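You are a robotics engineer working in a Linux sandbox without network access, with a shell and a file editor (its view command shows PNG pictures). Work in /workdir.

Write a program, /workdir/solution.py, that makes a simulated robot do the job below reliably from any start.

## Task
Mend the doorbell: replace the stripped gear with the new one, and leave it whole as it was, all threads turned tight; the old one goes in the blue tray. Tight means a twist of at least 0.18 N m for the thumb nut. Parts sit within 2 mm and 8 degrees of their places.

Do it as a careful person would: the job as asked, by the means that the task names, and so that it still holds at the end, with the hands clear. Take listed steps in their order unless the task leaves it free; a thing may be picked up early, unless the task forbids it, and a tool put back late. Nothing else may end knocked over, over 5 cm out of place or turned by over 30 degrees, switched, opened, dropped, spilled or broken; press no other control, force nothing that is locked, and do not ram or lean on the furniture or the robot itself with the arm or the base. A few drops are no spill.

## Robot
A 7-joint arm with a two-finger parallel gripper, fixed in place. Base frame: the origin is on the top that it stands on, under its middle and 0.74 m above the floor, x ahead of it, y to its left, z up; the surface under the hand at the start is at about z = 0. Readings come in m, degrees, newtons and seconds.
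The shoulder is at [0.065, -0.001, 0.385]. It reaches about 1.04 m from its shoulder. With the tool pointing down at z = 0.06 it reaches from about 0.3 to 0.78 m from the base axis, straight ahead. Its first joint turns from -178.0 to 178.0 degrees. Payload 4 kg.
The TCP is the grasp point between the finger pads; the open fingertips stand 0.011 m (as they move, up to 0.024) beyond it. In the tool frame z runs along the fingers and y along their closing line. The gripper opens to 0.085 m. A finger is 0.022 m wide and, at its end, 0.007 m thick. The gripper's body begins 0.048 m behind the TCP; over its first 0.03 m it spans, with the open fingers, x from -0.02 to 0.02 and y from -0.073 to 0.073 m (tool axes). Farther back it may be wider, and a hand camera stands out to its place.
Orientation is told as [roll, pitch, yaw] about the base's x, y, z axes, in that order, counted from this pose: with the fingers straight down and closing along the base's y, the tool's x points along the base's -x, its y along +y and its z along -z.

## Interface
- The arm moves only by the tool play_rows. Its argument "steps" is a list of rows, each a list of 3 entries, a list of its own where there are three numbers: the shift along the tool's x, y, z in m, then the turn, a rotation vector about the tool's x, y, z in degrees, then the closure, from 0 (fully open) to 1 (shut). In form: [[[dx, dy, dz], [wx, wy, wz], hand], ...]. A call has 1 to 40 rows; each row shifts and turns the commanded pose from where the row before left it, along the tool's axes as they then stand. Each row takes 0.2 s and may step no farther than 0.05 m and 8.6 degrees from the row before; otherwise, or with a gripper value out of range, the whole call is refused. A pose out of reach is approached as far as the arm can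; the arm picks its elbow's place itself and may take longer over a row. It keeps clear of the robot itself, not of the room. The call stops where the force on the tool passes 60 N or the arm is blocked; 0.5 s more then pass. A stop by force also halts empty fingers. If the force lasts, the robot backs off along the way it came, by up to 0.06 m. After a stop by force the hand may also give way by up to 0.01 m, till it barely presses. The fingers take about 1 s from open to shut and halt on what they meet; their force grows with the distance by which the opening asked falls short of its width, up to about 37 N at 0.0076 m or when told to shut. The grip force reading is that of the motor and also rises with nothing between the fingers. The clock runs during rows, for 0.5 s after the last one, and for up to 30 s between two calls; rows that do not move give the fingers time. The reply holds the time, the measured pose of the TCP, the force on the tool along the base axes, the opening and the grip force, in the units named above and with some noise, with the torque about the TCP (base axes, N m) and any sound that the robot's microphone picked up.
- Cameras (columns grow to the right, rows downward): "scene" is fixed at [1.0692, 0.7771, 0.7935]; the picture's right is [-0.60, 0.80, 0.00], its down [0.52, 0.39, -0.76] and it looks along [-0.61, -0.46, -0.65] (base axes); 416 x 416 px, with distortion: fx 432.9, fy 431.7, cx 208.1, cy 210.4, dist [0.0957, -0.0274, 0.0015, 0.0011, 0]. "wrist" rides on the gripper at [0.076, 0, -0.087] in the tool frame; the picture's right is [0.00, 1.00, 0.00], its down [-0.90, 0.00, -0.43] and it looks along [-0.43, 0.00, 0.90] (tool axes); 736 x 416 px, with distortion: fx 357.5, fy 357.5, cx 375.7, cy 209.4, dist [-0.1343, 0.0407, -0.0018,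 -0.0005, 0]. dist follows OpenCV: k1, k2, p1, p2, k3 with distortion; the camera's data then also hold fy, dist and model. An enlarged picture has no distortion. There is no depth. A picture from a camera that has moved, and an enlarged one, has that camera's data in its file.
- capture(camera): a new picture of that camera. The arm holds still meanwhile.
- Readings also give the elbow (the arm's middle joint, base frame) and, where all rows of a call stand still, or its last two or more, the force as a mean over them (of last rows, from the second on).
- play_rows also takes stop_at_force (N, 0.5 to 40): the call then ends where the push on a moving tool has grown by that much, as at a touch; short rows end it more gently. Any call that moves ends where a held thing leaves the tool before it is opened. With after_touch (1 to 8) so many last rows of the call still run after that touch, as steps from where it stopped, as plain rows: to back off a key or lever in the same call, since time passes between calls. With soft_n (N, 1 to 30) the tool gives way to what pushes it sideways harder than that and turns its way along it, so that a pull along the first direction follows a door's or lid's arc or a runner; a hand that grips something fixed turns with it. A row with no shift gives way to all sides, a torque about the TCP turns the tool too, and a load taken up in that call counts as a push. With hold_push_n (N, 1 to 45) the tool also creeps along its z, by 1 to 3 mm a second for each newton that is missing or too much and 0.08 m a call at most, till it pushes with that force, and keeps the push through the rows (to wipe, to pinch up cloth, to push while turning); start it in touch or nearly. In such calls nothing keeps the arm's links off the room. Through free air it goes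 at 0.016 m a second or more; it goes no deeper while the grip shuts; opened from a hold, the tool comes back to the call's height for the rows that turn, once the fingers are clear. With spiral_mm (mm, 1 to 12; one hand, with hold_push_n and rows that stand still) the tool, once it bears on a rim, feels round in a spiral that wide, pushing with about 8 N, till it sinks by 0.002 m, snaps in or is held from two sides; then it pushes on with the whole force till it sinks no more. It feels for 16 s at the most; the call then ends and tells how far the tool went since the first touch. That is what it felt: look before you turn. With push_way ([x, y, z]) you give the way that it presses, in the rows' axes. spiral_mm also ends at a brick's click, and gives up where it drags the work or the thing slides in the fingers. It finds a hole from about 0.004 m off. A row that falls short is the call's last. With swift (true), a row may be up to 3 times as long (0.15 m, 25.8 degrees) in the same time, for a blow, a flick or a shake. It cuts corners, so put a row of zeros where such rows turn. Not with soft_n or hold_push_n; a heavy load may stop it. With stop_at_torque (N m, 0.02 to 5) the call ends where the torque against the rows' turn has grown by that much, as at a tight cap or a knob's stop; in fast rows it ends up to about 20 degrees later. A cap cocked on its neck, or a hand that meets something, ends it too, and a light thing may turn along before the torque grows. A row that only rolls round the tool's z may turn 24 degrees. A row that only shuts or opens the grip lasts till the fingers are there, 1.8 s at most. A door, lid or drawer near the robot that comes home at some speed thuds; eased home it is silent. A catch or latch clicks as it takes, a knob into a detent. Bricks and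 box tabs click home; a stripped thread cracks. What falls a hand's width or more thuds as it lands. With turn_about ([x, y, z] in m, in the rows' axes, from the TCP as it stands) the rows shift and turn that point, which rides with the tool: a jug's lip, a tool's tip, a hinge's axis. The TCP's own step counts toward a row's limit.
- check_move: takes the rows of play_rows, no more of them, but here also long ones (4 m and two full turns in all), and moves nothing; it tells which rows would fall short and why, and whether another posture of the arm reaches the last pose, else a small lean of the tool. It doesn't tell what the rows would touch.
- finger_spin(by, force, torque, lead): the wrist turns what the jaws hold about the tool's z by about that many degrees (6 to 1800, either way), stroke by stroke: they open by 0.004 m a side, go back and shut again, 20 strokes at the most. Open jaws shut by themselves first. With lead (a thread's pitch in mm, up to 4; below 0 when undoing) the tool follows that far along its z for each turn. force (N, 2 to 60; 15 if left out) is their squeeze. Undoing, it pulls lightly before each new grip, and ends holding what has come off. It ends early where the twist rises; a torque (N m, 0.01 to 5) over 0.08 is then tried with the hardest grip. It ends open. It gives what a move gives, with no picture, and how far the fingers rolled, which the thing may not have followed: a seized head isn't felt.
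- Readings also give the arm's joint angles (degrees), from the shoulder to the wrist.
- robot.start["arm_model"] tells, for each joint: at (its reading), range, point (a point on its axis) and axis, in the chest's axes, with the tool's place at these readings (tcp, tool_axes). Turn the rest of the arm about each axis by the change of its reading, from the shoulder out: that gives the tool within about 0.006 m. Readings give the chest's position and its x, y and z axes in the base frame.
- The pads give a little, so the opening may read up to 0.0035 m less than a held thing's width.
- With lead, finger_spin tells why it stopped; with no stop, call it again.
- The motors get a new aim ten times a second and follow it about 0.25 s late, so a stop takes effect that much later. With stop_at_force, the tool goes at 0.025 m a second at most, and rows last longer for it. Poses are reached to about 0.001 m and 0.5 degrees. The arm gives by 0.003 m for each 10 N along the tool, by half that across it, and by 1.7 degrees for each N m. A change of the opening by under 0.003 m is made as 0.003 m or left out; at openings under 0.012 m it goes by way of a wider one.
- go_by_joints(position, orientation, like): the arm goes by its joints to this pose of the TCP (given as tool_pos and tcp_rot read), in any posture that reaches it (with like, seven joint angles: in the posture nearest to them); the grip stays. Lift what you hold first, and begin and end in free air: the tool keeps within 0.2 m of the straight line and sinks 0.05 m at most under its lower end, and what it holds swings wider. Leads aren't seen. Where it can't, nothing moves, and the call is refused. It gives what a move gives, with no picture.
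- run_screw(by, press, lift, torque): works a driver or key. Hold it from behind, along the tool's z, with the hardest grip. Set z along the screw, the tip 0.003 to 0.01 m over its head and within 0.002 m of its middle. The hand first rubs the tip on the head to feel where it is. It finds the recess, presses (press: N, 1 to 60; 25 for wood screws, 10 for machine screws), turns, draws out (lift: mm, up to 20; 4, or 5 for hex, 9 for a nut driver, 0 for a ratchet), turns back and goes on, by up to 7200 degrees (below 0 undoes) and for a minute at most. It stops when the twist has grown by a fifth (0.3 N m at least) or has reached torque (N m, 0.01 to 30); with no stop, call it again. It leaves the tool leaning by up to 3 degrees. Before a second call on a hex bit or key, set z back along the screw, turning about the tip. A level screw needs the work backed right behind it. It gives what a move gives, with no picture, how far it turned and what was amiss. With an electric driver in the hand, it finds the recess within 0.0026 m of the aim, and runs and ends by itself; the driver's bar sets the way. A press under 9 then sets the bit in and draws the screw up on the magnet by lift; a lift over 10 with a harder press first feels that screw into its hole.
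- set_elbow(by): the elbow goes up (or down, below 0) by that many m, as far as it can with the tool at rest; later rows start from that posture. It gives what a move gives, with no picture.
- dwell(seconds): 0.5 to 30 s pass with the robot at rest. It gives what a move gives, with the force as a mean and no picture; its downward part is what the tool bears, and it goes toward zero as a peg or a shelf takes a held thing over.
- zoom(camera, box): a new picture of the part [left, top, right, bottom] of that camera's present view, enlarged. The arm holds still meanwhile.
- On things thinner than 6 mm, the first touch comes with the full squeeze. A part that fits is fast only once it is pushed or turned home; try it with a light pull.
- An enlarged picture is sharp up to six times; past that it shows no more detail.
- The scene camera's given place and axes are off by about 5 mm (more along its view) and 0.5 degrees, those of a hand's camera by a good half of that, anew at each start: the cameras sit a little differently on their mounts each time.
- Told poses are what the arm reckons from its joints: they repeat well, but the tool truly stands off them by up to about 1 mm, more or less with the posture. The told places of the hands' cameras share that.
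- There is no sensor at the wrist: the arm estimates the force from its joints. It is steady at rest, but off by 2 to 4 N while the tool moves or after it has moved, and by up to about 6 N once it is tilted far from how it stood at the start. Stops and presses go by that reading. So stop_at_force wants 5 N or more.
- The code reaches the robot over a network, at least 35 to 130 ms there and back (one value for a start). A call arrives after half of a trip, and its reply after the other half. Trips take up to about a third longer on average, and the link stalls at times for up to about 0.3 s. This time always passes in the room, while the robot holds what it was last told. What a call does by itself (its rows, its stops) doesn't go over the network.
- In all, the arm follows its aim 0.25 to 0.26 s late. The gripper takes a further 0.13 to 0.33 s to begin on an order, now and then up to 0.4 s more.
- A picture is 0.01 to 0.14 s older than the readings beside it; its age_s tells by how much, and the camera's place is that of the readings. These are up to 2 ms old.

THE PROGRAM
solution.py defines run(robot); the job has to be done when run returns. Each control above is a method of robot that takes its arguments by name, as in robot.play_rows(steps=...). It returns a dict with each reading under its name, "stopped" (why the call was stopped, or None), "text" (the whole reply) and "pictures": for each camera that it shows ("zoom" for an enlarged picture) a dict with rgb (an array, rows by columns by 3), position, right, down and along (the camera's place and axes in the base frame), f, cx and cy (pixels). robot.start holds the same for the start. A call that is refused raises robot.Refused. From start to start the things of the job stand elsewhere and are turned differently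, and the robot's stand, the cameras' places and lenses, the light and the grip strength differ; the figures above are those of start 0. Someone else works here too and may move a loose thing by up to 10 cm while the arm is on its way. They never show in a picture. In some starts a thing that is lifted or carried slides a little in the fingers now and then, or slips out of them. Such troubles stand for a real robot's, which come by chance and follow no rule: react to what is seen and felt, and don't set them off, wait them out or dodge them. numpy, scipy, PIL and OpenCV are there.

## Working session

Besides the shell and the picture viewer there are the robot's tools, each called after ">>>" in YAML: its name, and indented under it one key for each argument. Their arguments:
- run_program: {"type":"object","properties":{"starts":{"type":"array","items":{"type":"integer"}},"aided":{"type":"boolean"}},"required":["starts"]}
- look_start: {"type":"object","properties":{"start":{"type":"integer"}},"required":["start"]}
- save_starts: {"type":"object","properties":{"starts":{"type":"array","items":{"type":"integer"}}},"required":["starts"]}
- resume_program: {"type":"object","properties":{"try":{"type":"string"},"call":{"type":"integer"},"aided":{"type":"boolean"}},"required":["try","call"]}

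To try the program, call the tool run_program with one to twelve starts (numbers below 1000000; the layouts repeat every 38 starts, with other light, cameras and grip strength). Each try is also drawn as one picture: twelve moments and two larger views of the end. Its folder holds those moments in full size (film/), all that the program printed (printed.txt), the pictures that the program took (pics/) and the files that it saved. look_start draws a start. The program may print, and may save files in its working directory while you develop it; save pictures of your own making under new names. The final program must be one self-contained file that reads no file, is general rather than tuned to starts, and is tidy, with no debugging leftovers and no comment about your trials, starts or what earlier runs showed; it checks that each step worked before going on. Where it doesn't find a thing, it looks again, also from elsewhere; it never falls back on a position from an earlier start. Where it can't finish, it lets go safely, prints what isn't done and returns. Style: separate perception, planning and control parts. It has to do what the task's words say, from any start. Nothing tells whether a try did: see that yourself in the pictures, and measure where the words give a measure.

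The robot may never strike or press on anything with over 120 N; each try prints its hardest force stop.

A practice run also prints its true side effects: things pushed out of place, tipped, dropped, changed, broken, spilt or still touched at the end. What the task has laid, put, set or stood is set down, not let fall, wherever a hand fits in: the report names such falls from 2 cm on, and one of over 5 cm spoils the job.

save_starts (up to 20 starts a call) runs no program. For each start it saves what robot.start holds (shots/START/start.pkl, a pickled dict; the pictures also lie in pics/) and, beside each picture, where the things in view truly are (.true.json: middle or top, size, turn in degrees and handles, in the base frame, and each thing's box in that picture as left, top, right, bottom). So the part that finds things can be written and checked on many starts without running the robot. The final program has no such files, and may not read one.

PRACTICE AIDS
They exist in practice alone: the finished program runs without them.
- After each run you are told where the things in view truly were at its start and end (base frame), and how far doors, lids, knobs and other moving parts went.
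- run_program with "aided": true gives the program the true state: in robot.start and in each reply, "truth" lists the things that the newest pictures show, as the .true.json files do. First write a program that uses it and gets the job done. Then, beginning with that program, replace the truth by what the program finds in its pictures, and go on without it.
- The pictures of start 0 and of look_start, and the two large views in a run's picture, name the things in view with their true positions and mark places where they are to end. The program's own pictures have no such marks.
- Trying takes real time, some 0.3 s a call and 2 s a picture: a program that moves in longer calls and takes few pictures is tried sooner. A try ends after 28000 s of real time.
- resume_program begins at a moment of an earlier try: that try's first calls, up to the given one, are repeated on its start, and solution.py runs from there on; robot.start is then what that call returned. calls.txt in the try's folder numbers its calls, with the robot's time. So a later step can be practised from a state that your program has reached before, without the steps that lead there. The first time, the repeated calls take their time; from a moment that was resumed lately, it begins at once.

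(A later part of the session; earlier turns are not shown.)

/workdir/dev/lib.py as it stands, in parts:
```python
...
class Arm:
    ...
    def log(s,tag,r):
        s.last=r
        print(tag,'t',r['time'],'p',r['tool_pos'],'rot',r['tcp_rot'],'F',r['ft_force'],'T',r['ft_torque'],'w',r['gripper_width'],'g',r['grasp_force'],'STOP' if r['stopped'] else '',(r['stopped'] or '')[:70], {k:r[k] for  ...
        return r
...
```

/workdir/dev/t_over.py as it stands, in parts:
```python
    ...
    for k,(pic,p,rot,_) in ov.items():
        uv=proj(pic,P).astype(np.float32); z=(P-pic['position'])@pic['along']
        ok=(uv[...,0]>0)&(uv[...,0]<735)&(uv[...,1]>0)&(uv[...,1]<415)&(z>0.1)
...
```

View /workdir/dev/a.png

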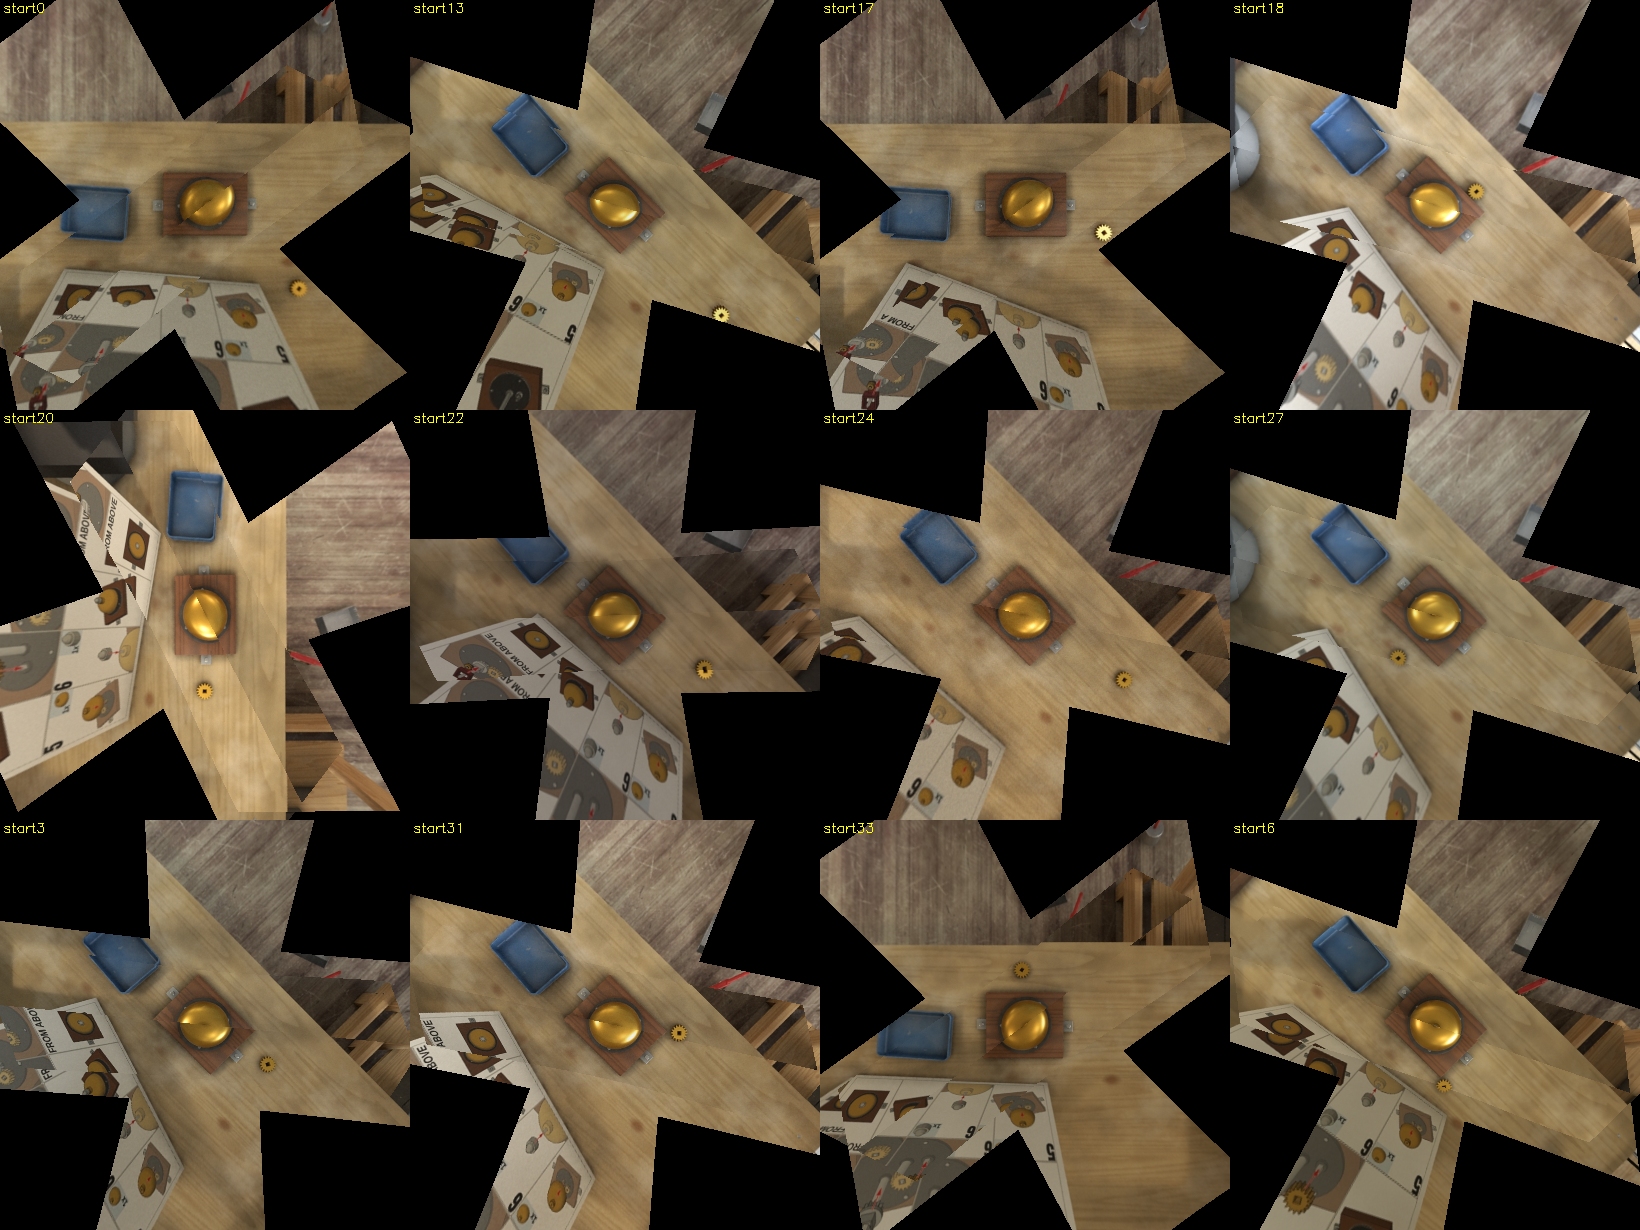

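```bash
cd /workdir; ls runs/009_start10/pics | tr '\n' ' '; python - <<'E'
import pickle,cv2,numpy as np,glob
o=[]
for s,k in ((0,0),(22,1),(20,2),(33,1)):
    o.append(pickle.load(open(f'runs/013_start{s}/nut{k}.pkl','rb'))['pic']['rgb'][:,:,::-1])
for f in ('079_zoom','088_zoom'): o.append(cv2.imread(f'runs/009_start10/pics/{f}.png'))
cv2.imwrite('dev/a.png',np.vstack([np.hstack(o[k:k+2]) for k in (0,2,4)]))
E
```

```text
000_scene.json 000_scene.png 000_wrist.json 000_wrist.png 078_wrist.json 078_wrist.png 079_zoom.json 079_zoom.png 087_wrist.json 087_wrist.png 088_zoom.json 088_zoom.png 089_zoom.json 089_zoom.png 094_zoom.json 094_zoom.png 096_wrist.json 096_wrist.png 103_zoom.json 103_zoom.png 106_wrist.json 106_wrist.png 107_zoom.json 107_zoom.png 110_wrist.json 110_wrist.png 111_zoom.json 111_zoom.png 113_wrist.json 113_wrist.png 114_zoom.json 114_zoom.png 
```

View /workdir/dev/a.png

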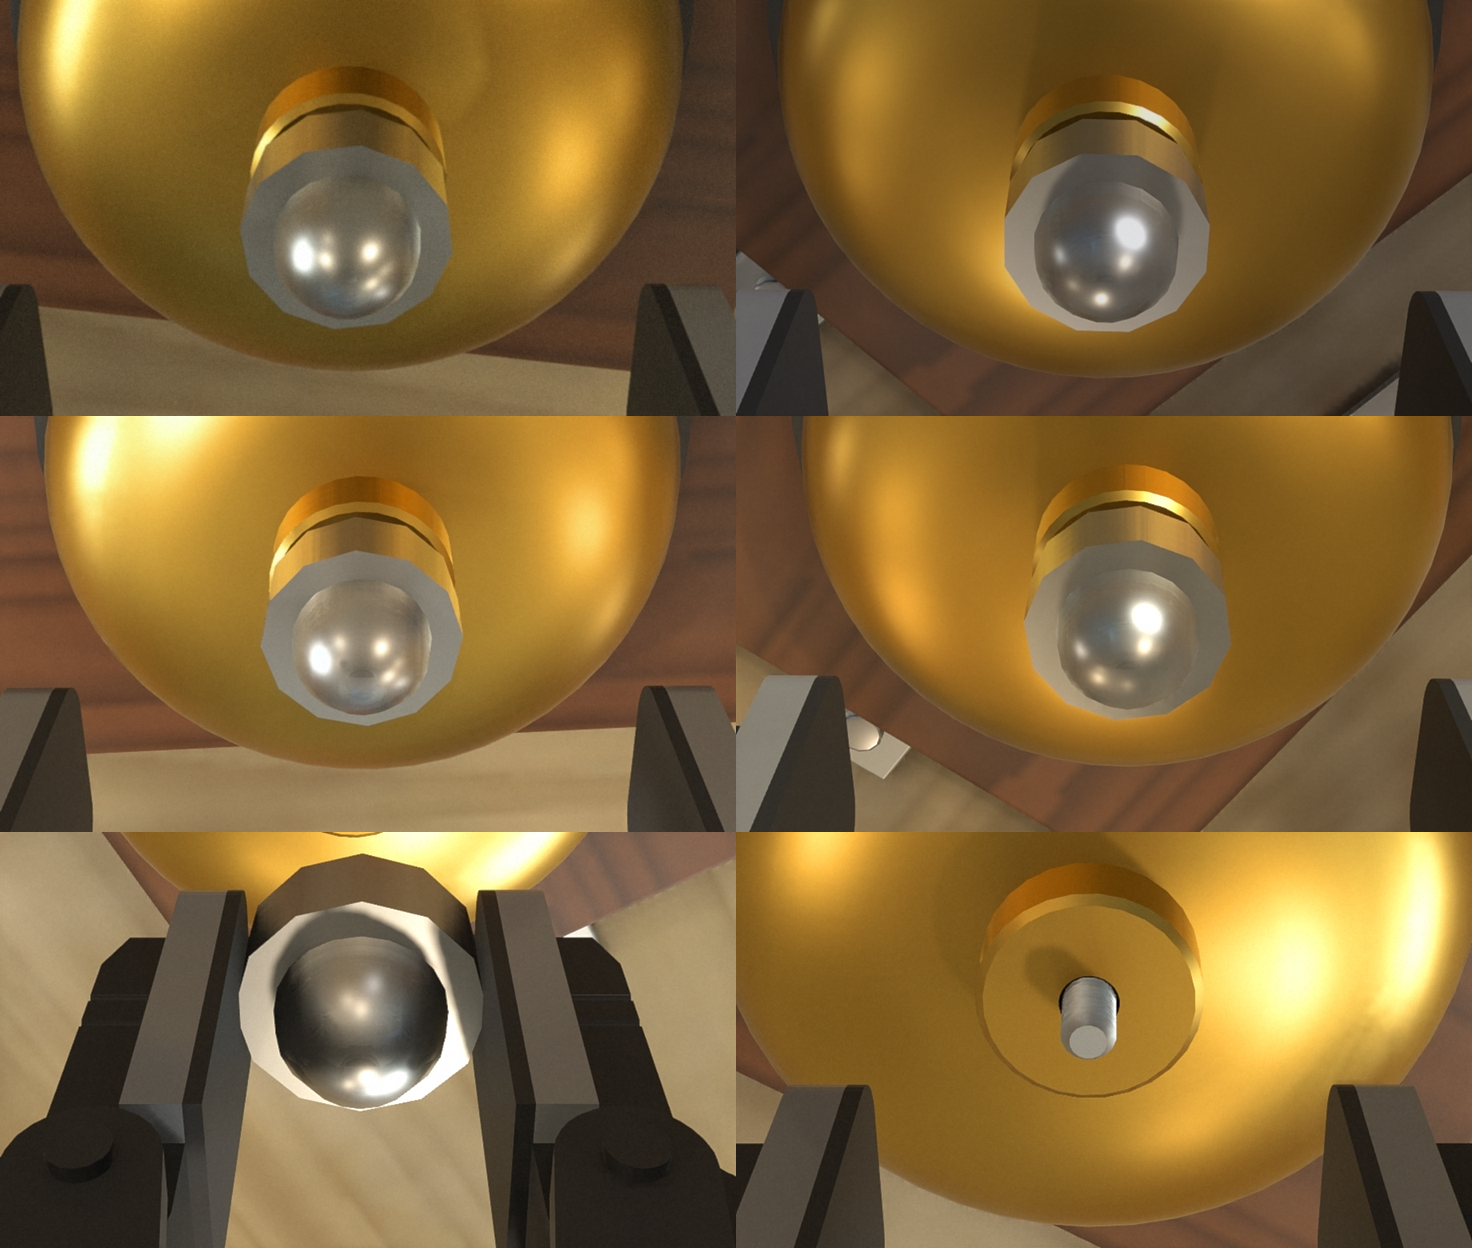

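```bash
mkdir -p /workdir/dev/src; cd /workdir; cat > dev/src/00_head.py <<'E'
"""Mend the doorbell: take it apart, swap the stripped gear for the new one, and put it together.

The file has five parts: what is known of the things, perception, planning, control, and the job.
Lengths are in metres and angles in degrees, in the base frame unless said otherwise.
"""
import math
from dataclasses import dataclass, replace

import cv2
import numpy as np
from scipy.optimize import least_squares
from scipy.spatial.transform import Rotation


class Failure(Exception):
    """The job can't go on."""


def turn(axis, degrees):
    return Rotation.from_euler(axis, degrees, degrees=True).as_matrix()


def wrap(angle, period=360.0):
    return (angle + period / 2) % period - period / 2


def heading(degrees):
    return np.array([math.cos(math.radians(degrees)), math.sin(math.radians(degrees))])


def bearing(vector):
    return math.degrees(math.atan2(vector[1], vector[0]))


def at(place, z):
    return np.array([place[0], place[1], z], float)


def apart(a, b):
    return math.hypot(a[0] - b[0], a[1] - b[1])


E
cat > dev/core_test.py <<'E'
exec(open('/workdir/dev/src/00_head.py').read())
def chain(corners, z, lower=False, step=0.001, closed=True):
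    corners = np.asarray(corners, float)
    ends = np.roll(corners, -1, 0) if closed else corners[1:]
    rows = []
    for a, b in zip(corners, ends):
        length = np.linalg.norm(b - a)
        way = (b - a) / length
        count = max(1, round(length / step))
        outward = (way[1], -way[0], 0) if lower else (0, 0, 0)
        rows += [(*(a + (b - a) * (i + 0.5) / count), z, *way, 0, *outward) for i in range(count)]
    return np.array(rows)
def polygon(radius, sides, z, lower=False, phase=0.0, step=0.001):
    return chain([radius * heading(phase + 360 * i / sides) for i in range(sides)], z, lower, step)
def ring(radius, z, lower=False, n=48):
    return polygon(radius / math.cos(math.pi / n), n, z, lower, step=1)
def square(side, z, lower=False):
    return polygon(side / math.sqrt(2), 4, z, lower, 45)
class View:
    def __init__(self, picture, mount=None):
        self.rgb = np.asarray(picture["rgb"])
        self.axes = np.array([picture["right"], picture["down"], picture["along"]], float)
        self.origin = np.array(picture["position"], float)
        self.focal = np.array([picture["f"], picture.get("fy", picture["f"])], float)
        self.middle = np.array([picture["cx"], picture["cy"]], float)
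        self.dist = picture.get("dist")
        if mount is not None:
            self.origin = self.origin + mount[:3] @ self.axes
            self.axes = Rotation.from_rotvec(mount[3:]).as_matrix() @ self.axes
        self._edges={}
    def project(self, points):
        local = (np.asarray(points) - self.origin) @ self.axes.T
        depth = np.maximum(local[..., 2], 1e-3)
        x, y = local[..., 0] / depth, local[..., 1] / depth
        if self.dist is not None:
            k1, k2, p1, p2, k3 = self.dist
            r2 = np.minimum(x * x + y * y, 2.5)
            gain = 1 + r2 * (k1 + r2 * (k2 + r2 * k3))
            x, y = (x * gain + 2 * p1 * x * y + p2 * (r2 + 2 * x * x),
                    y * gain + p1 * (r2 + 2 * y * y) + 2 * p2 * x * y)
        return np.stack([x, y], -1) * self.focal + self.middle
    def edges(self, blur):
        blur=round(blur,1)
        if blur not in self._edges:
            image = cv2.GaussianBlur(np.log(self.rgb.astype(np.float32) + 25), (0, 0), blur)
            gx = cv2.Sobel(image, cv2.CV_32F, 1, 0) * (blur / 8)
            gy = cv2.Sobel(image, cv2.CV_32F, 0, 1) * (blur / 8)
            xx, yy, xy = (gx * gx).sum(2), (gy * gy).sum(2), (gx * gy).sum(2)
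            field = np.dstack([xx - yy, 2 * xy]) / ((xx + yy + 1e-4) ** 0.75)[..., None]
            self._edges[blur] = field - cv2.GaussianBlur(field, (0, 0), 4 * blur)
        return self._edges[blur]
def sample(image, pixels):
    pixels = pixels.astype(np.float32)
    return cv2.remap(image, pixels[..., 0], pixels[..., 1], cv2.INTER_LINEAR)
def support(view, outline, places, R, blur):
    pts = outline[:, :3] @ R.T; tan = outline[:, 3:6] @ R.T; out = outline[:, 6:] @ R.T
    mid = places.mean(0)
    seen = ((view.origin - mid - pts) * out).sum(1) >= 0
    pts, tan = pts[seen], tan[seen]
    d = view.project(mid + pts + 1e-4 * tan) - view.project(mid + pts)
    th = 2 * np.arctan2(d[:, 0], -d[:, 1])
    f = sample(view.edges(blur), view.project(places[:, None] + pts))
    return f[..., 0] * np.cos(th) + f[..., 1] * np.sin(th)
def fit(view, outline, guess, yaw, span, yspan, zspan=0, step=0.001, ystep=4):
    p=np.array(guess,float)
    scale=view.focal[0]/np.linalg.norm(p-view.origin)
    while True:
        g=np.arange(-round(span/step),round(span/step)+1)*step
        gz=np.arange(-round(zspan/step/2),round(zspan/step/2)+1)*step*2
        ray=(p-view.origin); ray=ray/ray[2]
        P=p+np.stack(np.meshgrid(g,g,[0]),-1).reshape(-1,1,3)+gz[:,None]*ray
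        P=P.reshape(-1,3)
        best=(-9,)
        for y in yaw+np.arange(-round(yspan/ystep),round(yspan/ystep)+1)*ystep:
            s=support(view,outline,P,turn('z',y),max(1.0,0.6*step*scale)).mean(1); i=s.argmax()
            if s[i]>best[0]: best=(s[i],P[i],y)
        sc,p,yaw=best
        if step<0.00005: return p,yaw,sc
        span=step*1.5; zspan=step*3 if zspan else 0; yspan=ystep*1.5 if yspan else 0; step/=2; ystep/=2
def draw(view,outline,p,yaw,im=None,col=(0,255,0)):
    im=view.rgb[:,:,::-1].copy() if im is None else im
    R=turn('z',yaw); pts=outline[:,:3]@R.T; seen=((view.origin-p-pts)*(outline[:,6:]@R.T)).sum(1)>=0
    for u,v in view.project(p+pts[seen]): cv2.circle(im,(int(round(u)),int(round(v))),1,col,-1)
    return im
E
cat > dev/t_cal.py <<'E'
exec(open('/workdir/dev/core_test.py').read())
import pickle,glob,time
for d in sorted(glob.glob('runs/013_*')):
    out=[]
    for k in range(3):
        D=pickle.load(open(f'{d}/nut{k}.pkl','rb')); v=View(D['pic']); n=[t for t in D['truth'] if t['name']=='thumb nut'][0]
        o=polygon(0.0135,12,0.0135)
        t=time.time(); p,y,s=fit(v,o,at(n['centre'],0.082),0,0.012,15,0.008)
        out.append(p)
        print(d[9:],k,np.round((p-at(n['centre'],0.082))*1e3,2),round(wrap(y-n['yaw'],30),1),round(s,3),round(time.time()-t,2))
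    print('   mean',np.round((np.mean(out,0)-at(n['centre'],0.082))*1e3,2),n['centre'])
E
python dev/t_cal.py
```

```text
start0 0 [2.42 2.05 0.31] -0.2 0.205 0.51
start0 1 [-4.75  3.01  0.56] 0.9 0.218 0.46
start0 2 [-2.51 -3.2   0.75] 0.1 0.303 0.46
   mean [-1.61  0.62  0.54] [0.59, 0.41, 0.094]
start13 0 [ 3.17  3.67 -6.81] 0.1 0.254 0.45
start13 1 [-6.09  1.07 -6.5 ] 0.2 0.212 0.45
start13 2 [ 0.06 -5.49 -6.69] -0.1 0.311 0.44
   mean [-0.95 -0.25 -6.67] [0.601, -0.163, 0.094]
start17 0 [ 2.    2.28 -1.56] -0.2 0.259 0.45
start17 1 [-2.87 -0.8  -0.81] 0.1 0.266 0.48
start17 2 [ 1.11 -4.48 -2.19] -0.1 0.365 0.48
   mean [ 0.08 -1.   -1.52] [0.59, 0.41, 0.094]
start18 0 [-0.79 -4.73 -4.38] -0.4 0.264 0.47
start18 1 [-4.94  2.48 -4.44] 0.2 0.203 0.48
start18 2 [ 3.    2.35 -4.19] 0.0 0.227 0.46
   mean [-0.91  0.03 -4.33] [0.495, -0.127, 0.094]
start20 0 [-3.84 -2.43 -8.69] -0.4 0.279 0.46
start20 1 [-1.03  5.63 -8.69] 0.5 0.22 0.47
start20 2 [ 5.54 -1.3  -8.31] 0.2 0.232 0.47
   mean [ 0.22  0.63 -8.56] [0.26, -0.39, 0.094]
start22 0 [ 0.85 -1.02 -1.25] 0.0 0.302 0.47
start22 1 [-3.26 -1.44 -2.06] -0.2 0.234 0.48
start22 2 [-1.32  2.13 -1.63] -0.2 0.221 0.46
   mean [-1.25 -0.11 -1.65] [0.566, 0.014, 0.094]
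start24 0 [-1.01 -3.3   0.44] 0.1 0.304 0.47
start24 1 [-3.05  0.46  0.75] -0.1 0.227 0.46
start24 2 [ 1.37 -0.08  0.69] 0.0 0.222 0.47
   mean [-0.89 -0.97  0.62] [0.636, -0.127, 0.094]
start27 0 [-0.58  0.06 -1.19] 0.4 0.272 0.47
start27 1 [-1.48 -1.61 -1.  ] 0.4 0.208 0.48
start27 2 [-2.42  0.68 -1.  ] 0.8 0.212 0.49
   mean [-1.49 -0.29 -1.06] [0.495, -0.127, 0.094]
start3 0 [ 4.14  1.77 -6.44] -0.4 0.239 0.47
start3 1 [-3.05  4.38 -5.25] -0.1 0.257 0.48
start3 2 [-1.77 -3.95 -6.13] -0.4 0.366 0.46
   mean [-0.22  0.74 -5.94] [0.636, -0.057, 0.094]
start31 0 [ 0.43  2.95 -2.06] 0.6 0.242 0.45
start31 1 [-3.06 -1.42 -2.19] 0.4 0.236 0.46
start31 2 [ 2.77 -2.59 -2.  ] 0.4 0.348 0.46
   mean [ 0.05 -0.35 -2.08] [0.636, -0.127, 0.094]
start33 0 [-2.99  1.05 -4.31] -0.4 0.224 0.46
start33 1 [-1.05 -2.82 -4.25] -0.1 0.194 0.46
start33 2 [ 1.45  0.79 -4.56] 0.0 0.338 0.47
   mean [-0.86 -0.33 -4.38] [0.54, 0.36, 0.094]
start6 0 [-0.91  1.   -4.44] -0.2 0.297 0.47
start6 1 [ 1.48 -0.29 -4.75] 0.1 0.216 0.47
start6 2 [-0.65 -1.79 -4.75] -0.4 0.262 0.45
   mean [-0.03 -0.36 -4.65] [0.636, -0.198, 0.094]
```

```bash
cd /workdir; cat > dev/t_rect.py <<'E'
exec(open('/workdir/dev/core_test.py').read())
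import pickle
def load(n,d='runs/010_start10'):
    D=pickle.load(open(f'{d}/{n}.pkl','rb')); return View(D['pic']),D
def rect(v,c,z,yaw,half=0.022,px=0.00008):
    g=np.arange(-half,half,px); X,Y=np.meshgrid(g,-g); R=turn('z',yaw)
    P=np.stack([X,Y,0*X],-1)@R.T+at(c,z)
    im=sample(v.rgb,v.project(P))[:,:,::-1].copy()
    for k in range(-20,21,5):
        i=int(round((k*1e-3+half)/px)); cv2.line(im,(i,0),(i,8),(0,255,0),1); cv2.line(im,(0,i),(8,i),(0,255,0),1)
    return im
if __name__=='__main__':
    o=[]
    for n,name,o_,z in (('new_gear','new gear',square(0.0105,0.008),0.008),('old_gear','stripped gear',square(0.0105,0.008),0.008),('red striker_table','red striker',square(0.028,0.010),0.01),('steel pinion_table','steel pinion',ring(0.017,0.013),0.013),('steel pinion_table','steel pinion',ring(0.017,0.013),0.023),('post_striker','red striker',square(0.028,0.010),0.01)):
        v,D=load(n); t=[t for t in D['truth'] if t['name']==name][0]
        p,y,s=fit(v,o_,at(t['centre'],t['foot_top_z'][0]),t['yaw'],0.005,4,0)
        print(n,t['centre'],t['yaw'],t['foot_top_z'],t['size'],np.round(p,4),y,s,D['last']['tool_pos'],D['last']['tcp_rot'])
        o.append(rect(v,p,p[2]+z,y))
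    cv2.imwrite('dev/a.png',np.vstack([np.hstack(o[:3]),np.hstack(o[3:])]))
E
python dev/t_rect.py
```

```text
new_gear [0.687, -0.348, 0.004] -108.0 [0.0, 0.008] [0.036, 0.036, 0.008] [ 0.6877 -0.3489  0.    ] -107.5 0.11565188606879664 [0.6861, -0.3483, 0.0697] [0.3, -0.1, 134.9]
old_gear [0.586, -0.148, 0.031] 135.0 [0.027, 0.035] [0.036, 0.036, 0.008] [ 0.5879 -0.1484  0.027 ] 135.0 0.15156415031622894 [0.5858, -0.1477, 0.0902] [-0.1, 0.0, 134.8]
red striker_table [0.66, -0.22, 0.005] -135.0 [0.0, 0.01] [0.084, 0.028, 0.01] [ 0.6606 -0.2171  0.    ] -135.0 0.1436077547604598 [0.66, -0.2191, 0.0746] [-0.1, -0.3, -135.3]
steel pinion_table [0.719, -0.251, 0.012] 135.0 [0.0, 0.023] [0.034, 0.034, 0.023] [ 0.7196 -0.2486  0.    ] 135.5 0.08329881004090724 [0.7189, -0.2508, 0.0745] [0.0, -0.1, -135.3]
steel pinion_table [0.719, -0.251, 0.012] 135.0 [0.0, 0.023] [0.034, 0.034, 0.023] [ 0.7196 -0.2486  0.    ] 135.5 0.08329881004090724 [0.7189, -0.2508, 0.0745] [0.0, -0.1, -135.3]
post_striker [0.566, -0.127, 0.045] -135.0 [0.04, 0.05] [0.084, 0.028, 0.01] [ 0.5667 -0.1249  0.04  ] -134.875 0.16941361424244697 [0.5658, -0.1274, 0.1358] [-0.2, 0.1, -135.3]
```

View /workdir/dev/a.png

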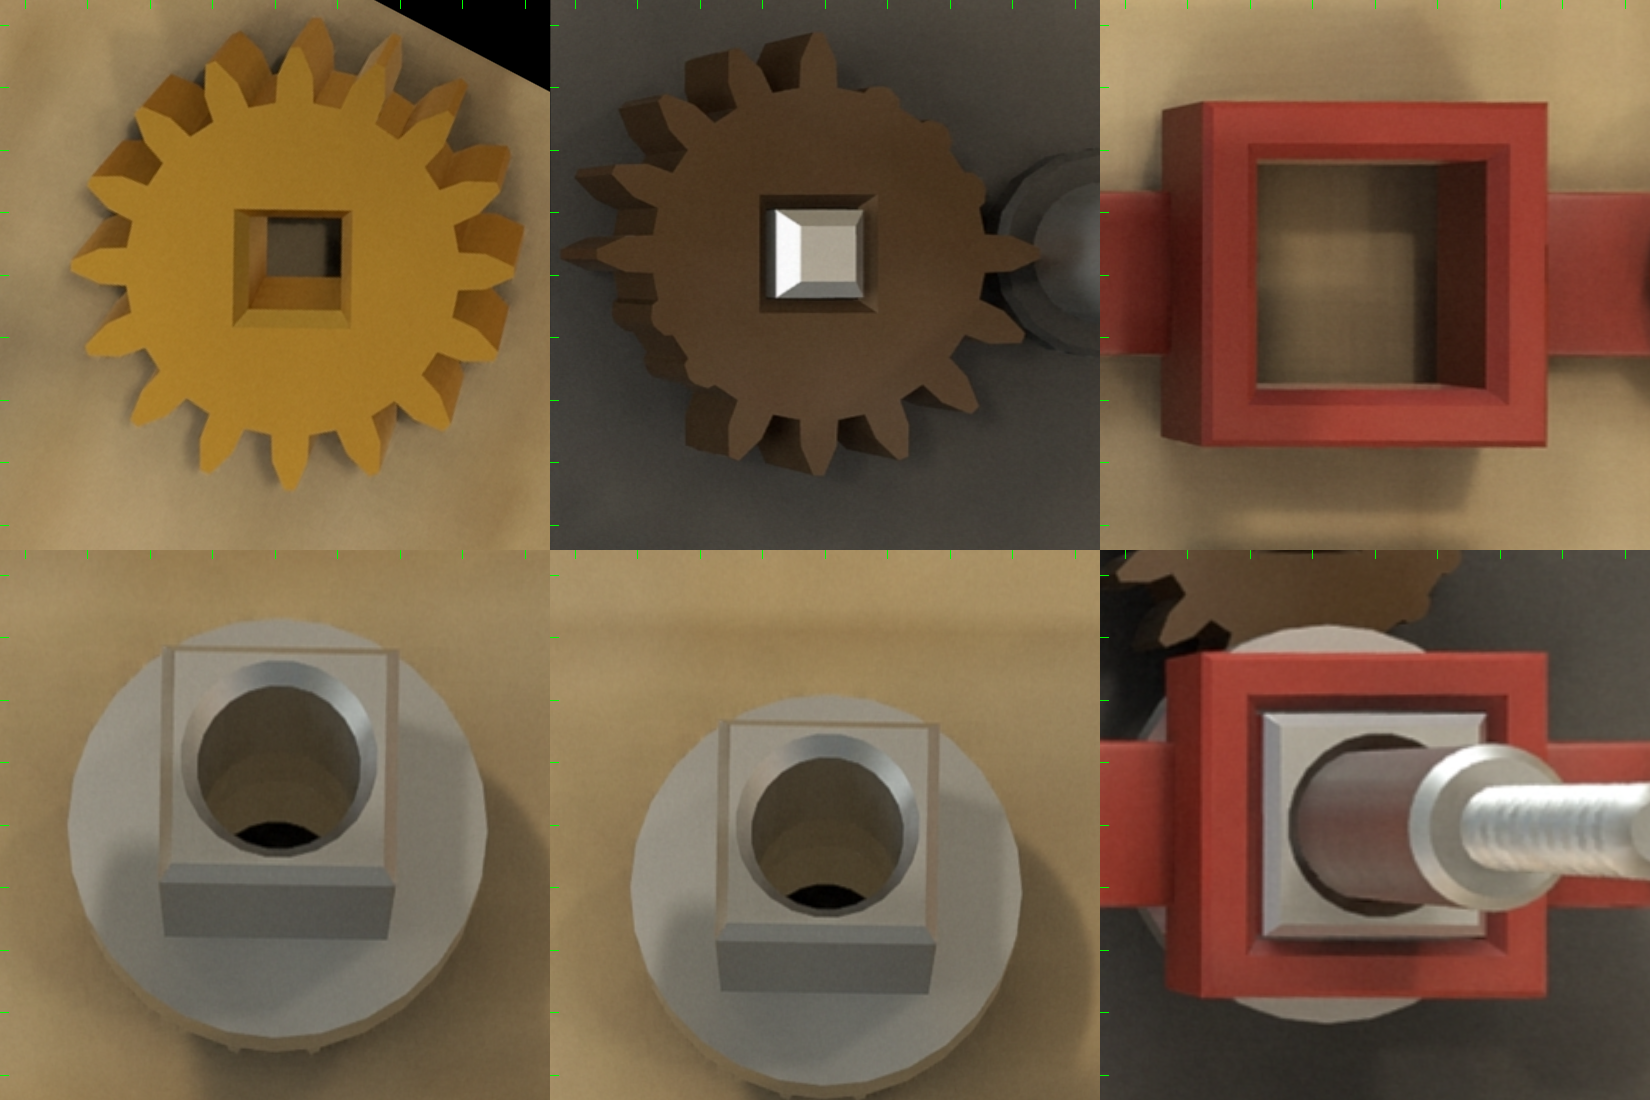

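```bash
cd /workdir; cat > dev/t_dims.py <<'E'
exec(open('/workdir/dev/t_rect.py').read().split("if __name__")[0])
import json
def teeth(z):
    pts=[]
    for k in range(16):
        R=turn('z',22.5*k)[:2,:2]
        pts+=[R@q for q in ((.0133,-.0015),(.0157,-.00135),(.018,-.00035),(.018,.00035),(.0157,.00135),(.0133,.0015))]
    return chain(pts,z,step=0.0015)
def scan(v,p,y,f,A,Z,tag):
    best=[]
    for a in A:
        for z in Z:
            best.append((support(v,f(a*1e-3,z*1e-3),p[None],turn('z',y),1.0).mean(),a,z))
    best.sort(reverse=True); out=[]
    for b in best:
        if all(abs(b[1]-o[1])>0.35 or abs(b[2]-o[2])>0.7 for o in out): out.append(b)
        if len(out)==4:break
    print('   ',tag,[tuple(np.round(b,2).tolist()) for b in out])
A=np.arange
def pose(n,name,o):
    v,D=load(n); t=[t for t in D['truth'] if t['name']==name][0]; c=at(t['centre'],t['foot_top_z'][0])
    p,y,s=fit(v,o,c,t['yaw'],0.005,4,0.006); print(n,np.round((p-c)*1e3,2),y,round(s,3)); return v,p,y
for n,nm in (('new_gear','new gear'),('old_gear','stripped gear'),('stripped gear_table','stripped gear'),('old_hand','stripped gear')):
    v,p,y=pose(n,nm,teeth(0.008)); scan(v,p,y,square,A(3,11,.1),A(5,11,.2),'sq')
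for n in ('red striker_table','post_striker','striker_hand'):
    v,p,y=pose(n,'red striker',square(0.028,0.0095)); scan(v,p,y,square,A(17,23,.1),A(7,11,.2),'sq')
    scan(v,p,y,lambda a,z:square(a,z,True),A(27,29,.1),A(-2,3,.2),'low')
    best=[]
    for d in A(30,40,.25):
        for z in A(4,14,.5):
            for r in A(2,9,.25):
                o=ring(r*1e-3,z*1e-3,n=24); o2=o.copy(); o[:,0]+=d*1e-3; o2[:,0]-=d*1e-3
                best.append((support(v,np.vstack([o,o2]),p[None],turn('z',y),1.0).mean(),d,z,r))
    best.sort(reverse=True); print('   clap',np.round(best[:5],2).tolist())
for n in ('steel pinion_table','post_pinion'):
    v,p,y=pose(n,'steel pinion',ring(0.017,0.013)); scan(v,p,y,square,A(14,20,.1),A(12,25,.2),'sq'); scan(v,p,y,ring,A(5,9,.05),A(20,25,.2),'ring')
scan(v,p,y,ring,A(1.5,7,.05),A(38,70,.2),'post')
for f in ('088',):
    j=json.load(open(f'runs/009_start10/pics/{f}_zoom.json')); j['rgb']=cv2.imread(f'runs/009_start10/pics/{f}_zoom.png')[:,:,::-1]; v=View(j)
    c=np.array([0.566,-0.127,0.036]); p,y,s=fit(v,np.vstack([ring(0.012,0.046),ring(0.013,0.045,True)]),c,0,0.005,0,0.006); print('gong',np.round((p-c)*1e3,2),s)
    scan(v,p,y,ring,A(1.5,14,.05),A(44,60,.2),'ring'); scan(v,p,y,lambda a,z:ring(a,z,True),A(12,14,.05),A(30,46,.2),'low'); scan(v,p,y,ring,A(1.5,4,.05),A(44,60,.2),'small')
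j=json.load(open(f'runs/009_start10/pics/079_zoom.json')); j['rgb']=cv2.imread(f'runs/009_start10/pics/079_zoom.png')[:,:,::-1]; v=View(j); print(j['position'])
for s_ in (0,20,22,33):
    v,D=load('nut1',f'runs/013_start{s_}'); t=[t for t in D['truth'] if t['name']=='thumb nut'][0]; c=at(t['centre'],0.082)
    p,y,s=fit(v,polygon(0.013,12,0.015),c,t['yaw'],0.01,4,0.008); print('nut',np.round((p-c)*1e3,2),s)
    scan(v,p,y,lambda a,z:polygon(a,12,z,True),[13],A(-10,10,.1),'low'); scan(v,p,y,ring,A(7,10,.1),A(12,22,.2),'dome')
E
python dev/t_dims.py
```

```text
new_gear [ 0.31 -1.91 -1.31] -108.375 0.24
    sq [(0.23, 7.5, 7.0), (0.2, 9.6, 8.0), (0.14, 8.1, 6.4), (0.12, 8.6, 9.8)]
old_gear [ 0.64 -1.6  -1.19] 135.0 0.206
    sq [(0.38, 7.1, 8.2), (0.29, 4.4, 9.4), (0.27, 7.2, 6.8), (0.27, 7.2, 5.6)]
stripped gear_table [ 1.12 -2.24 -1.69] 135.0 0.214
    sq [(0.27, 7.4, 7.0), (0.19, 7.0, 7.4), (0.17, 7.8, 6.8), (0.17, 9.6, 8.0)]
old_hand [ 1.31 -2.09 -0.69] 135.125 0.144
    sq [(0.25, 7.4, 7.0), (0.18, 9.5, 8.0), (0.17, 7.8, 6.8), (0.17, 7.2, 9.6)]
red striker_table [ 0.03  2.23 -1.5 ] -135.125 0.222
    sq [(0.19, 18.7, 9.0), (0.17, 21.2, 10.2), (0.16, 17.8, 9.8), (0.13, 17.4, 10.2)]
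    low [(0.15, 28.0, 1.0), (0.14, 27.4, 0.2), (0.14, 28.5, 1.6), (0.13, 27.0, -0.4)]
   clap [[0.13, 31.0, 13.5, 3.0], [0.12, 33.75, 9.5, 3.0], [0.12, 35.5, 7.0, 3.0], [0.12, 33.0, 10.5, 3.0], [0.12, 34.75, 8.0, 3.0]]
post_striker [ 0.01  1.44 -2.06] -135.125 0.22
    sq [(0.27, 18.2, 9.6), (0.21, 17.8, 9.4), (0.21, 18.2, 10.4), (0.19, 18.6, 10.0)]
    low [(0.17, 27.5, 0.2), (0.17, 27.9, 0.8), (0.16, 27.3, -0.6), (0.16, 28.3, 1.4)]
   clap [[0.23, 34.0, 9.0, 3.0], [0.22, 33.75, 9.5, 3.0], [0.2, 34.0, 9.5, 3.0], [0.2, 34.25, 9.0, 3.0], [0.2, 33.75, 9.0, 3.0]]
striker_hand [-0.81  1.83 -2.06] -135.375 0.167
    sq [(0.15, 18.5, 9.2), (0.14, 18.5, 8.2), (0.12, 18.1, 9.6), (0.11, 19.4, 8.8)]
    low [(0.16, 27.7, 0.4), (0.15, 27.3, -0.0), (0.15, 28.8, 1.4), (0.14, 28.1, 0.8)]
   clap [[0.08, 39.5, 4.5, 3.0], [0.08, 39.0, 5.0, 3.0], [0.08, 38.5, 5.5, 3.0], [0.07, 38.0, 6.0, 3.0], [0.07, 37.5, 6.5, 3.0]]
steel pinion_table [-0.23  1.89 -2.31] 137.625 0.187
    sq [(0.05, 18.1, 22.2), (0.05, 15.7, 24.2), (0.04, 16.2, 23.8), (0.04, 18.6, 22.6)]
    ring [(0.31, 6.2, 22.4), (0.18, 7.45, 23.6), (0.17, 6.45, 21.6), (0.12, 5.3, 24.2)]
post_pinion [ 0.91  1.24 -2.06] 134.625 0.316
    sq [(0.11, 18.1, 22.6), (0.09, 18.9, 14.2), (0.08, 16.4, 20.4), (0.08, 14.9, 18.4)]
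    ring [(0.25, 7.45, 23.6), (0.18, 7.3, 22.8), (0.15, 7.55, 24.4), (0.1, 6.3, 22.6)]
    post [(0.11, 6.25, 43.0), (0.1, 6.0, 42.2), (0.1, 5.3, 44.2), (0.09, 2.15, 64.6)]
gong [-1.55  1.54 -2.38] 0.1872319405279876
    ring [(0.22, 3.1, 45.8), (0.21, 2.0, 55.2), (0.19, 12.0, 46.0), (0.17, 13.0, 45.0)]
    low [(0.2, 12.85, 44.4), (0.18, 13.05, 45.2), (0.18, 13.0, 35.8), (0.17, 12.0, 45.8)]
    small [(0.22, 3.1, 45.8), (0.21, 2.0, 55.2), (0.16, 3.5, 46.4), (0.14, 3.2, 53.0)]
[0.5439, -0.0543, 0.2479]
nut [-2.45  4.56  3.81] 0.2176541732345906
    low [(0.24, 13.0, 4.9), (0.15, 13.0, -0.7), (0.13, 13.0, 3.2), (0.09, 13.0, -9.7)]
    dome [(0.1, 8.3, 19.2), (0.08, 7.9, 19.8), (0.07, 8.7, 18.4), (0.07, 7.0, 21.2)]
nut [ 0.36  2.91 -4.94] 0.2200731775054784
    low [(0.26, 13.0, 4.9), (0.18, 13.0, -0.8), (0.15, 13.0, 3.0), (0.11, 13.0, -10.0)]
    dome [(0.12, 9.0, 15.2), (0.09, 7.8, 20.0), (0.09, 8.3, 19.2), (0.08, 8.8, 18.2)]
nut [-0.28 -1.34  1.44] 0.2336187536821325
    low [(0.24, 13.0, 5.2), (0.18, 13.0, -0.6), (0.12, 13.0, -9.3), (0.12, 13.0, 3.3)]
    dome [(0.12, 8.3, 19.2), (0.1, 7.9, 19.8), (0.09, 8.7, 18.4), (0.09, 7.4, 20.6)]
nut [ 1.24 -1.04 -0.75] 0.19389526741862634
    low [(0.27, 13.0, 5.0), (0.18, 13.0, -0.7), (0.13, 13.0, -9.9), (0.1, 13.0, 3.2)]
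    dome [(0.08, 8.3, 19.2), (0.07, 7.8, 20.0), (0.06, 9.7, 16.8), (0.06, 9.0, 15.2)]
```

```bash
cd /workdir; python - <<'E'
import pickle,cv2,numpy as np,glob
o=[]
for s,k in ((6,'over90'),(22,'over-90')):
    p=pickle.load(open(f'runs/013_start{s}/over.pkl','rb'))[k][0]; print({k:v for k,v in p.items() if k!='rgb'}); o.append(p['rgb'][:,:,::-1])
for f in ('078_wrist','087_wrist'): o.append(cv2.imread(f'runs/009_start10/pics/{f}.png'))
cv2.imwrite('dev/a.png',np.vstack([np.hstack(o[k:k+2]) for k in (0,2)]))
for s in range(0,38,4):
    st=pickle.load(open(f'shots/{s}/start.pkl','rb')); w=st['pictures']['wrist']; c=st['pictures']['scene']; print(w['f'],w['cx'],w['cy'],w['dist'],c['f'],np.round(c['position'],2))
print(st.keys())
E
```

```text
{'position': array([ 0.6515, -0.122 ,  0.4176]), 'right': array([ 0.945 , -0.3272,  0.003 ]), 'down': array([-0.2961, -0.8513,  0.4332]), 'along': array([-0.1393, -0.4102, -0.9013]), 'f': 357.5, 'cx': 375.7, 'cy': 209.4, 'fy': 357.5, 'dist': array([-0.1343,  0.0407, -0.0018, -0.0005,  0.    ]), 'model': 'radial', 'age_s': 0.044}
{'position': array([ 0.5667, -0.0615,  0.4176]), 'right': array([-0.9996, -0.0297, -0.0048]), 'down': array([-0.0289,  0.9039,  0.4269]), 'along': array([-0.0084,  0.4269, -0.9043]), 'f': 357.5, 'cx': 375.7, 'cy': 209.4, 'fy': 357.5, 'dist': array([-0.1343,  0.0407, -0.0018, -0.0005,  0.    ]), 'model': 'radial', 'age_s': 0.013}
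357.5 375.7 209.4 [-0.1343  0.0407 -0.0018 -0.0005  0.    ] 432.9 [1.07 0.78 0.79]
357.5 375.7 209.4 [-0.1343  0.0407 -0.0018 -0.0005  0.    ] 379.3 [1.32 0.05 0.66]
357.5 375.7 209.4 [-0.1343  0.0407 -0.0018 -0.0005  0.    ] 396.8 [ 1.04 -0.45  0.75]
357.5 375.7 209.4 [-0.1343  0.0407 -0.0018 -0.0005  0.    ] 515.6 [ 1.25 -0.23  0.64]
357.5 375.7 209.4 [-0.1343  0.0407 -0.0018 -0.0005  0.    ] 412.6 [ 1.1  -0.46  0.61]
357.5 375.7 209.4 [-0.1343  0.0407 -0.0018 -0.0005  0.    ] 472.9 [ 0.53 -0.92  0.68]
357.5 375.7 209.4 [-0.1343  0.0407 -0.0018 -0.0005  0.    ] 463.0 [ 1.24 -0.42  0.7 ]
357.5 375.7 209.4 [-0.1343  0.0407 -0.0018 -0.0005  0.    ] 550.4 [ 1.25 -0.15  1.12]
357.5 375.7 209.4 [-0.1343  0.0407 -0.0018 -0.0005  0.    ] 550.4 [ 1.15 -0.56  1.1 ]
357.5 375.7 209.4 [-0.1343  0.0407 -0.0018 -0.0005  0.    ] 475.5 [1.16 0.05 0.67]
dict_keys(['stopped', 'text', 'time', 'tool_pos', 'tcp_rot', 'ft_force', 'ft_torque', 'gripper_width', 'grasp_force', 'joint angles', 'elbow', 'chest position', 'chest axes', 'pictures', 'arm_model'])
```

View /workdir/dev/a.png

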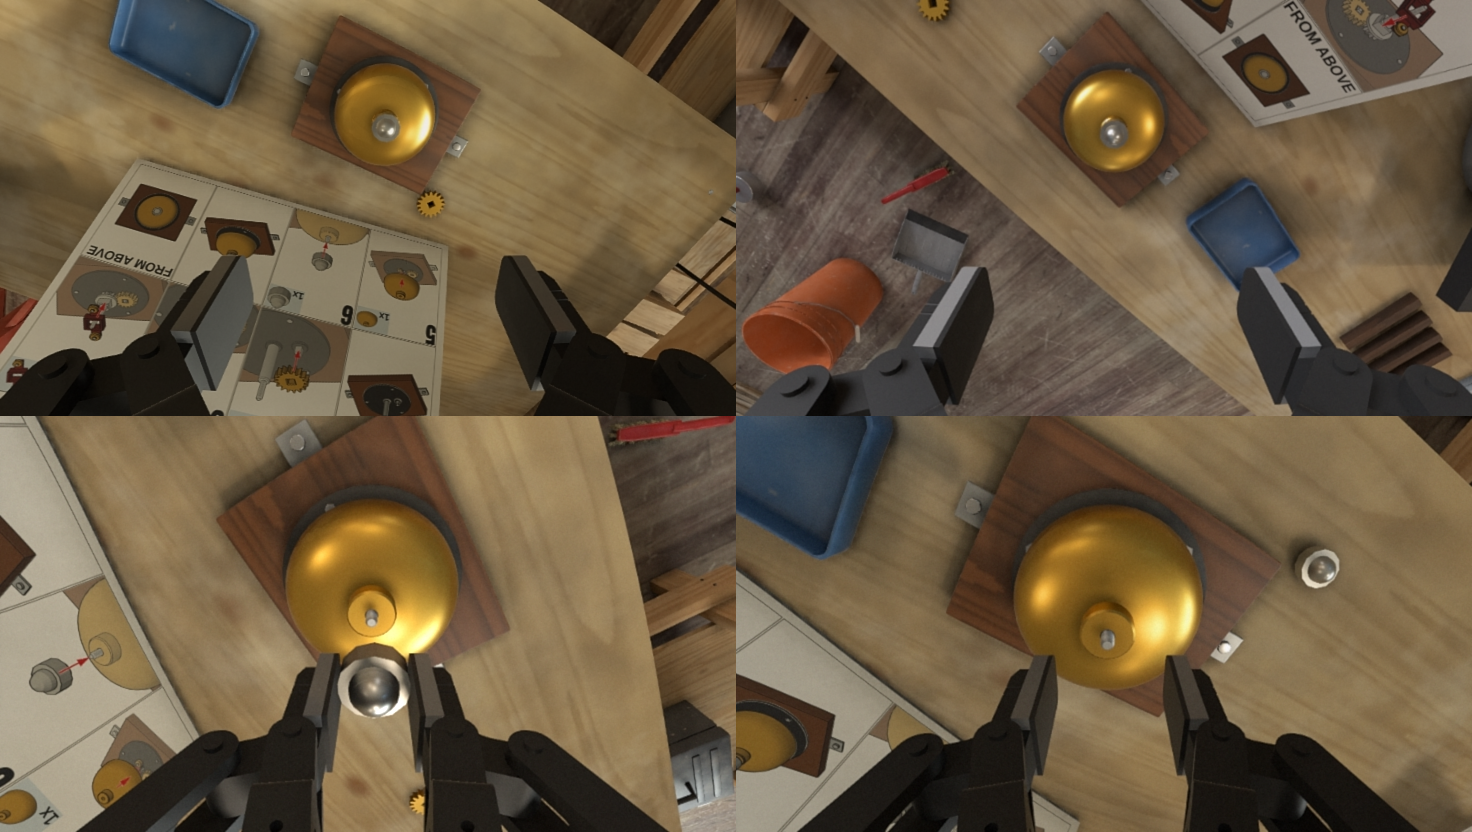

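```bash
cd /workdir; cat > dev/t_col.py <<'E'
exec(open('/workdir/dev/core_test.py').read())
import pickle,glob
o=[]
for s,k in ((6,'over90'),(22,'over-90'),(20,'over90'),(18,'over-90'),(17,'over90'),(33,'over-90'),(27,'over90')):
    ov=pickle.load(open(f'runs/013_start{s}/over.pkl','rb')); v=View(ov[k][0])
    c=[t for q in ov.values() for t in q[3] if t['name']=='brass gong'][0]['centre']
    P=np.array([at(c[:2]+r*heading(a),0) for r in (.12,.14,.16) for a in range(0,360,3)]); uv=v.project(P); ok=(uv[:,1]>0)&(uv[:,1]<240)
    L=np.log(cv2.GaussianBlur(v.rgb.astype(np.float32),(0,0),1.0)+4); w=np.median(sample(L,uv[ok][None])[0],0); L=L-w
    warm=L[...,0]-L[...,2]; tint=L[...,1]-(L[...,0]+L[...,2])/2; br=L.mean(2)
    def cm(a,r): return cv2.applyColorMap(np.clip(128+a/r*127,0,255).astype(np.uint8),cv2.COLORMAP_TURBO)
    o.append(cv2.resize(np.hstack([v.rgb[:,:,::-1],cm(warm,0.6),cm(tint,0.2),cm(br,1.0)]),None,fx=0.55,fy=0.55,interpolation=cv2.INTER_AREA))
cv2.imwrite('dev/a.png',np.vstack(o))
E
python dev/t_col.py
```

```text
(no output)
```

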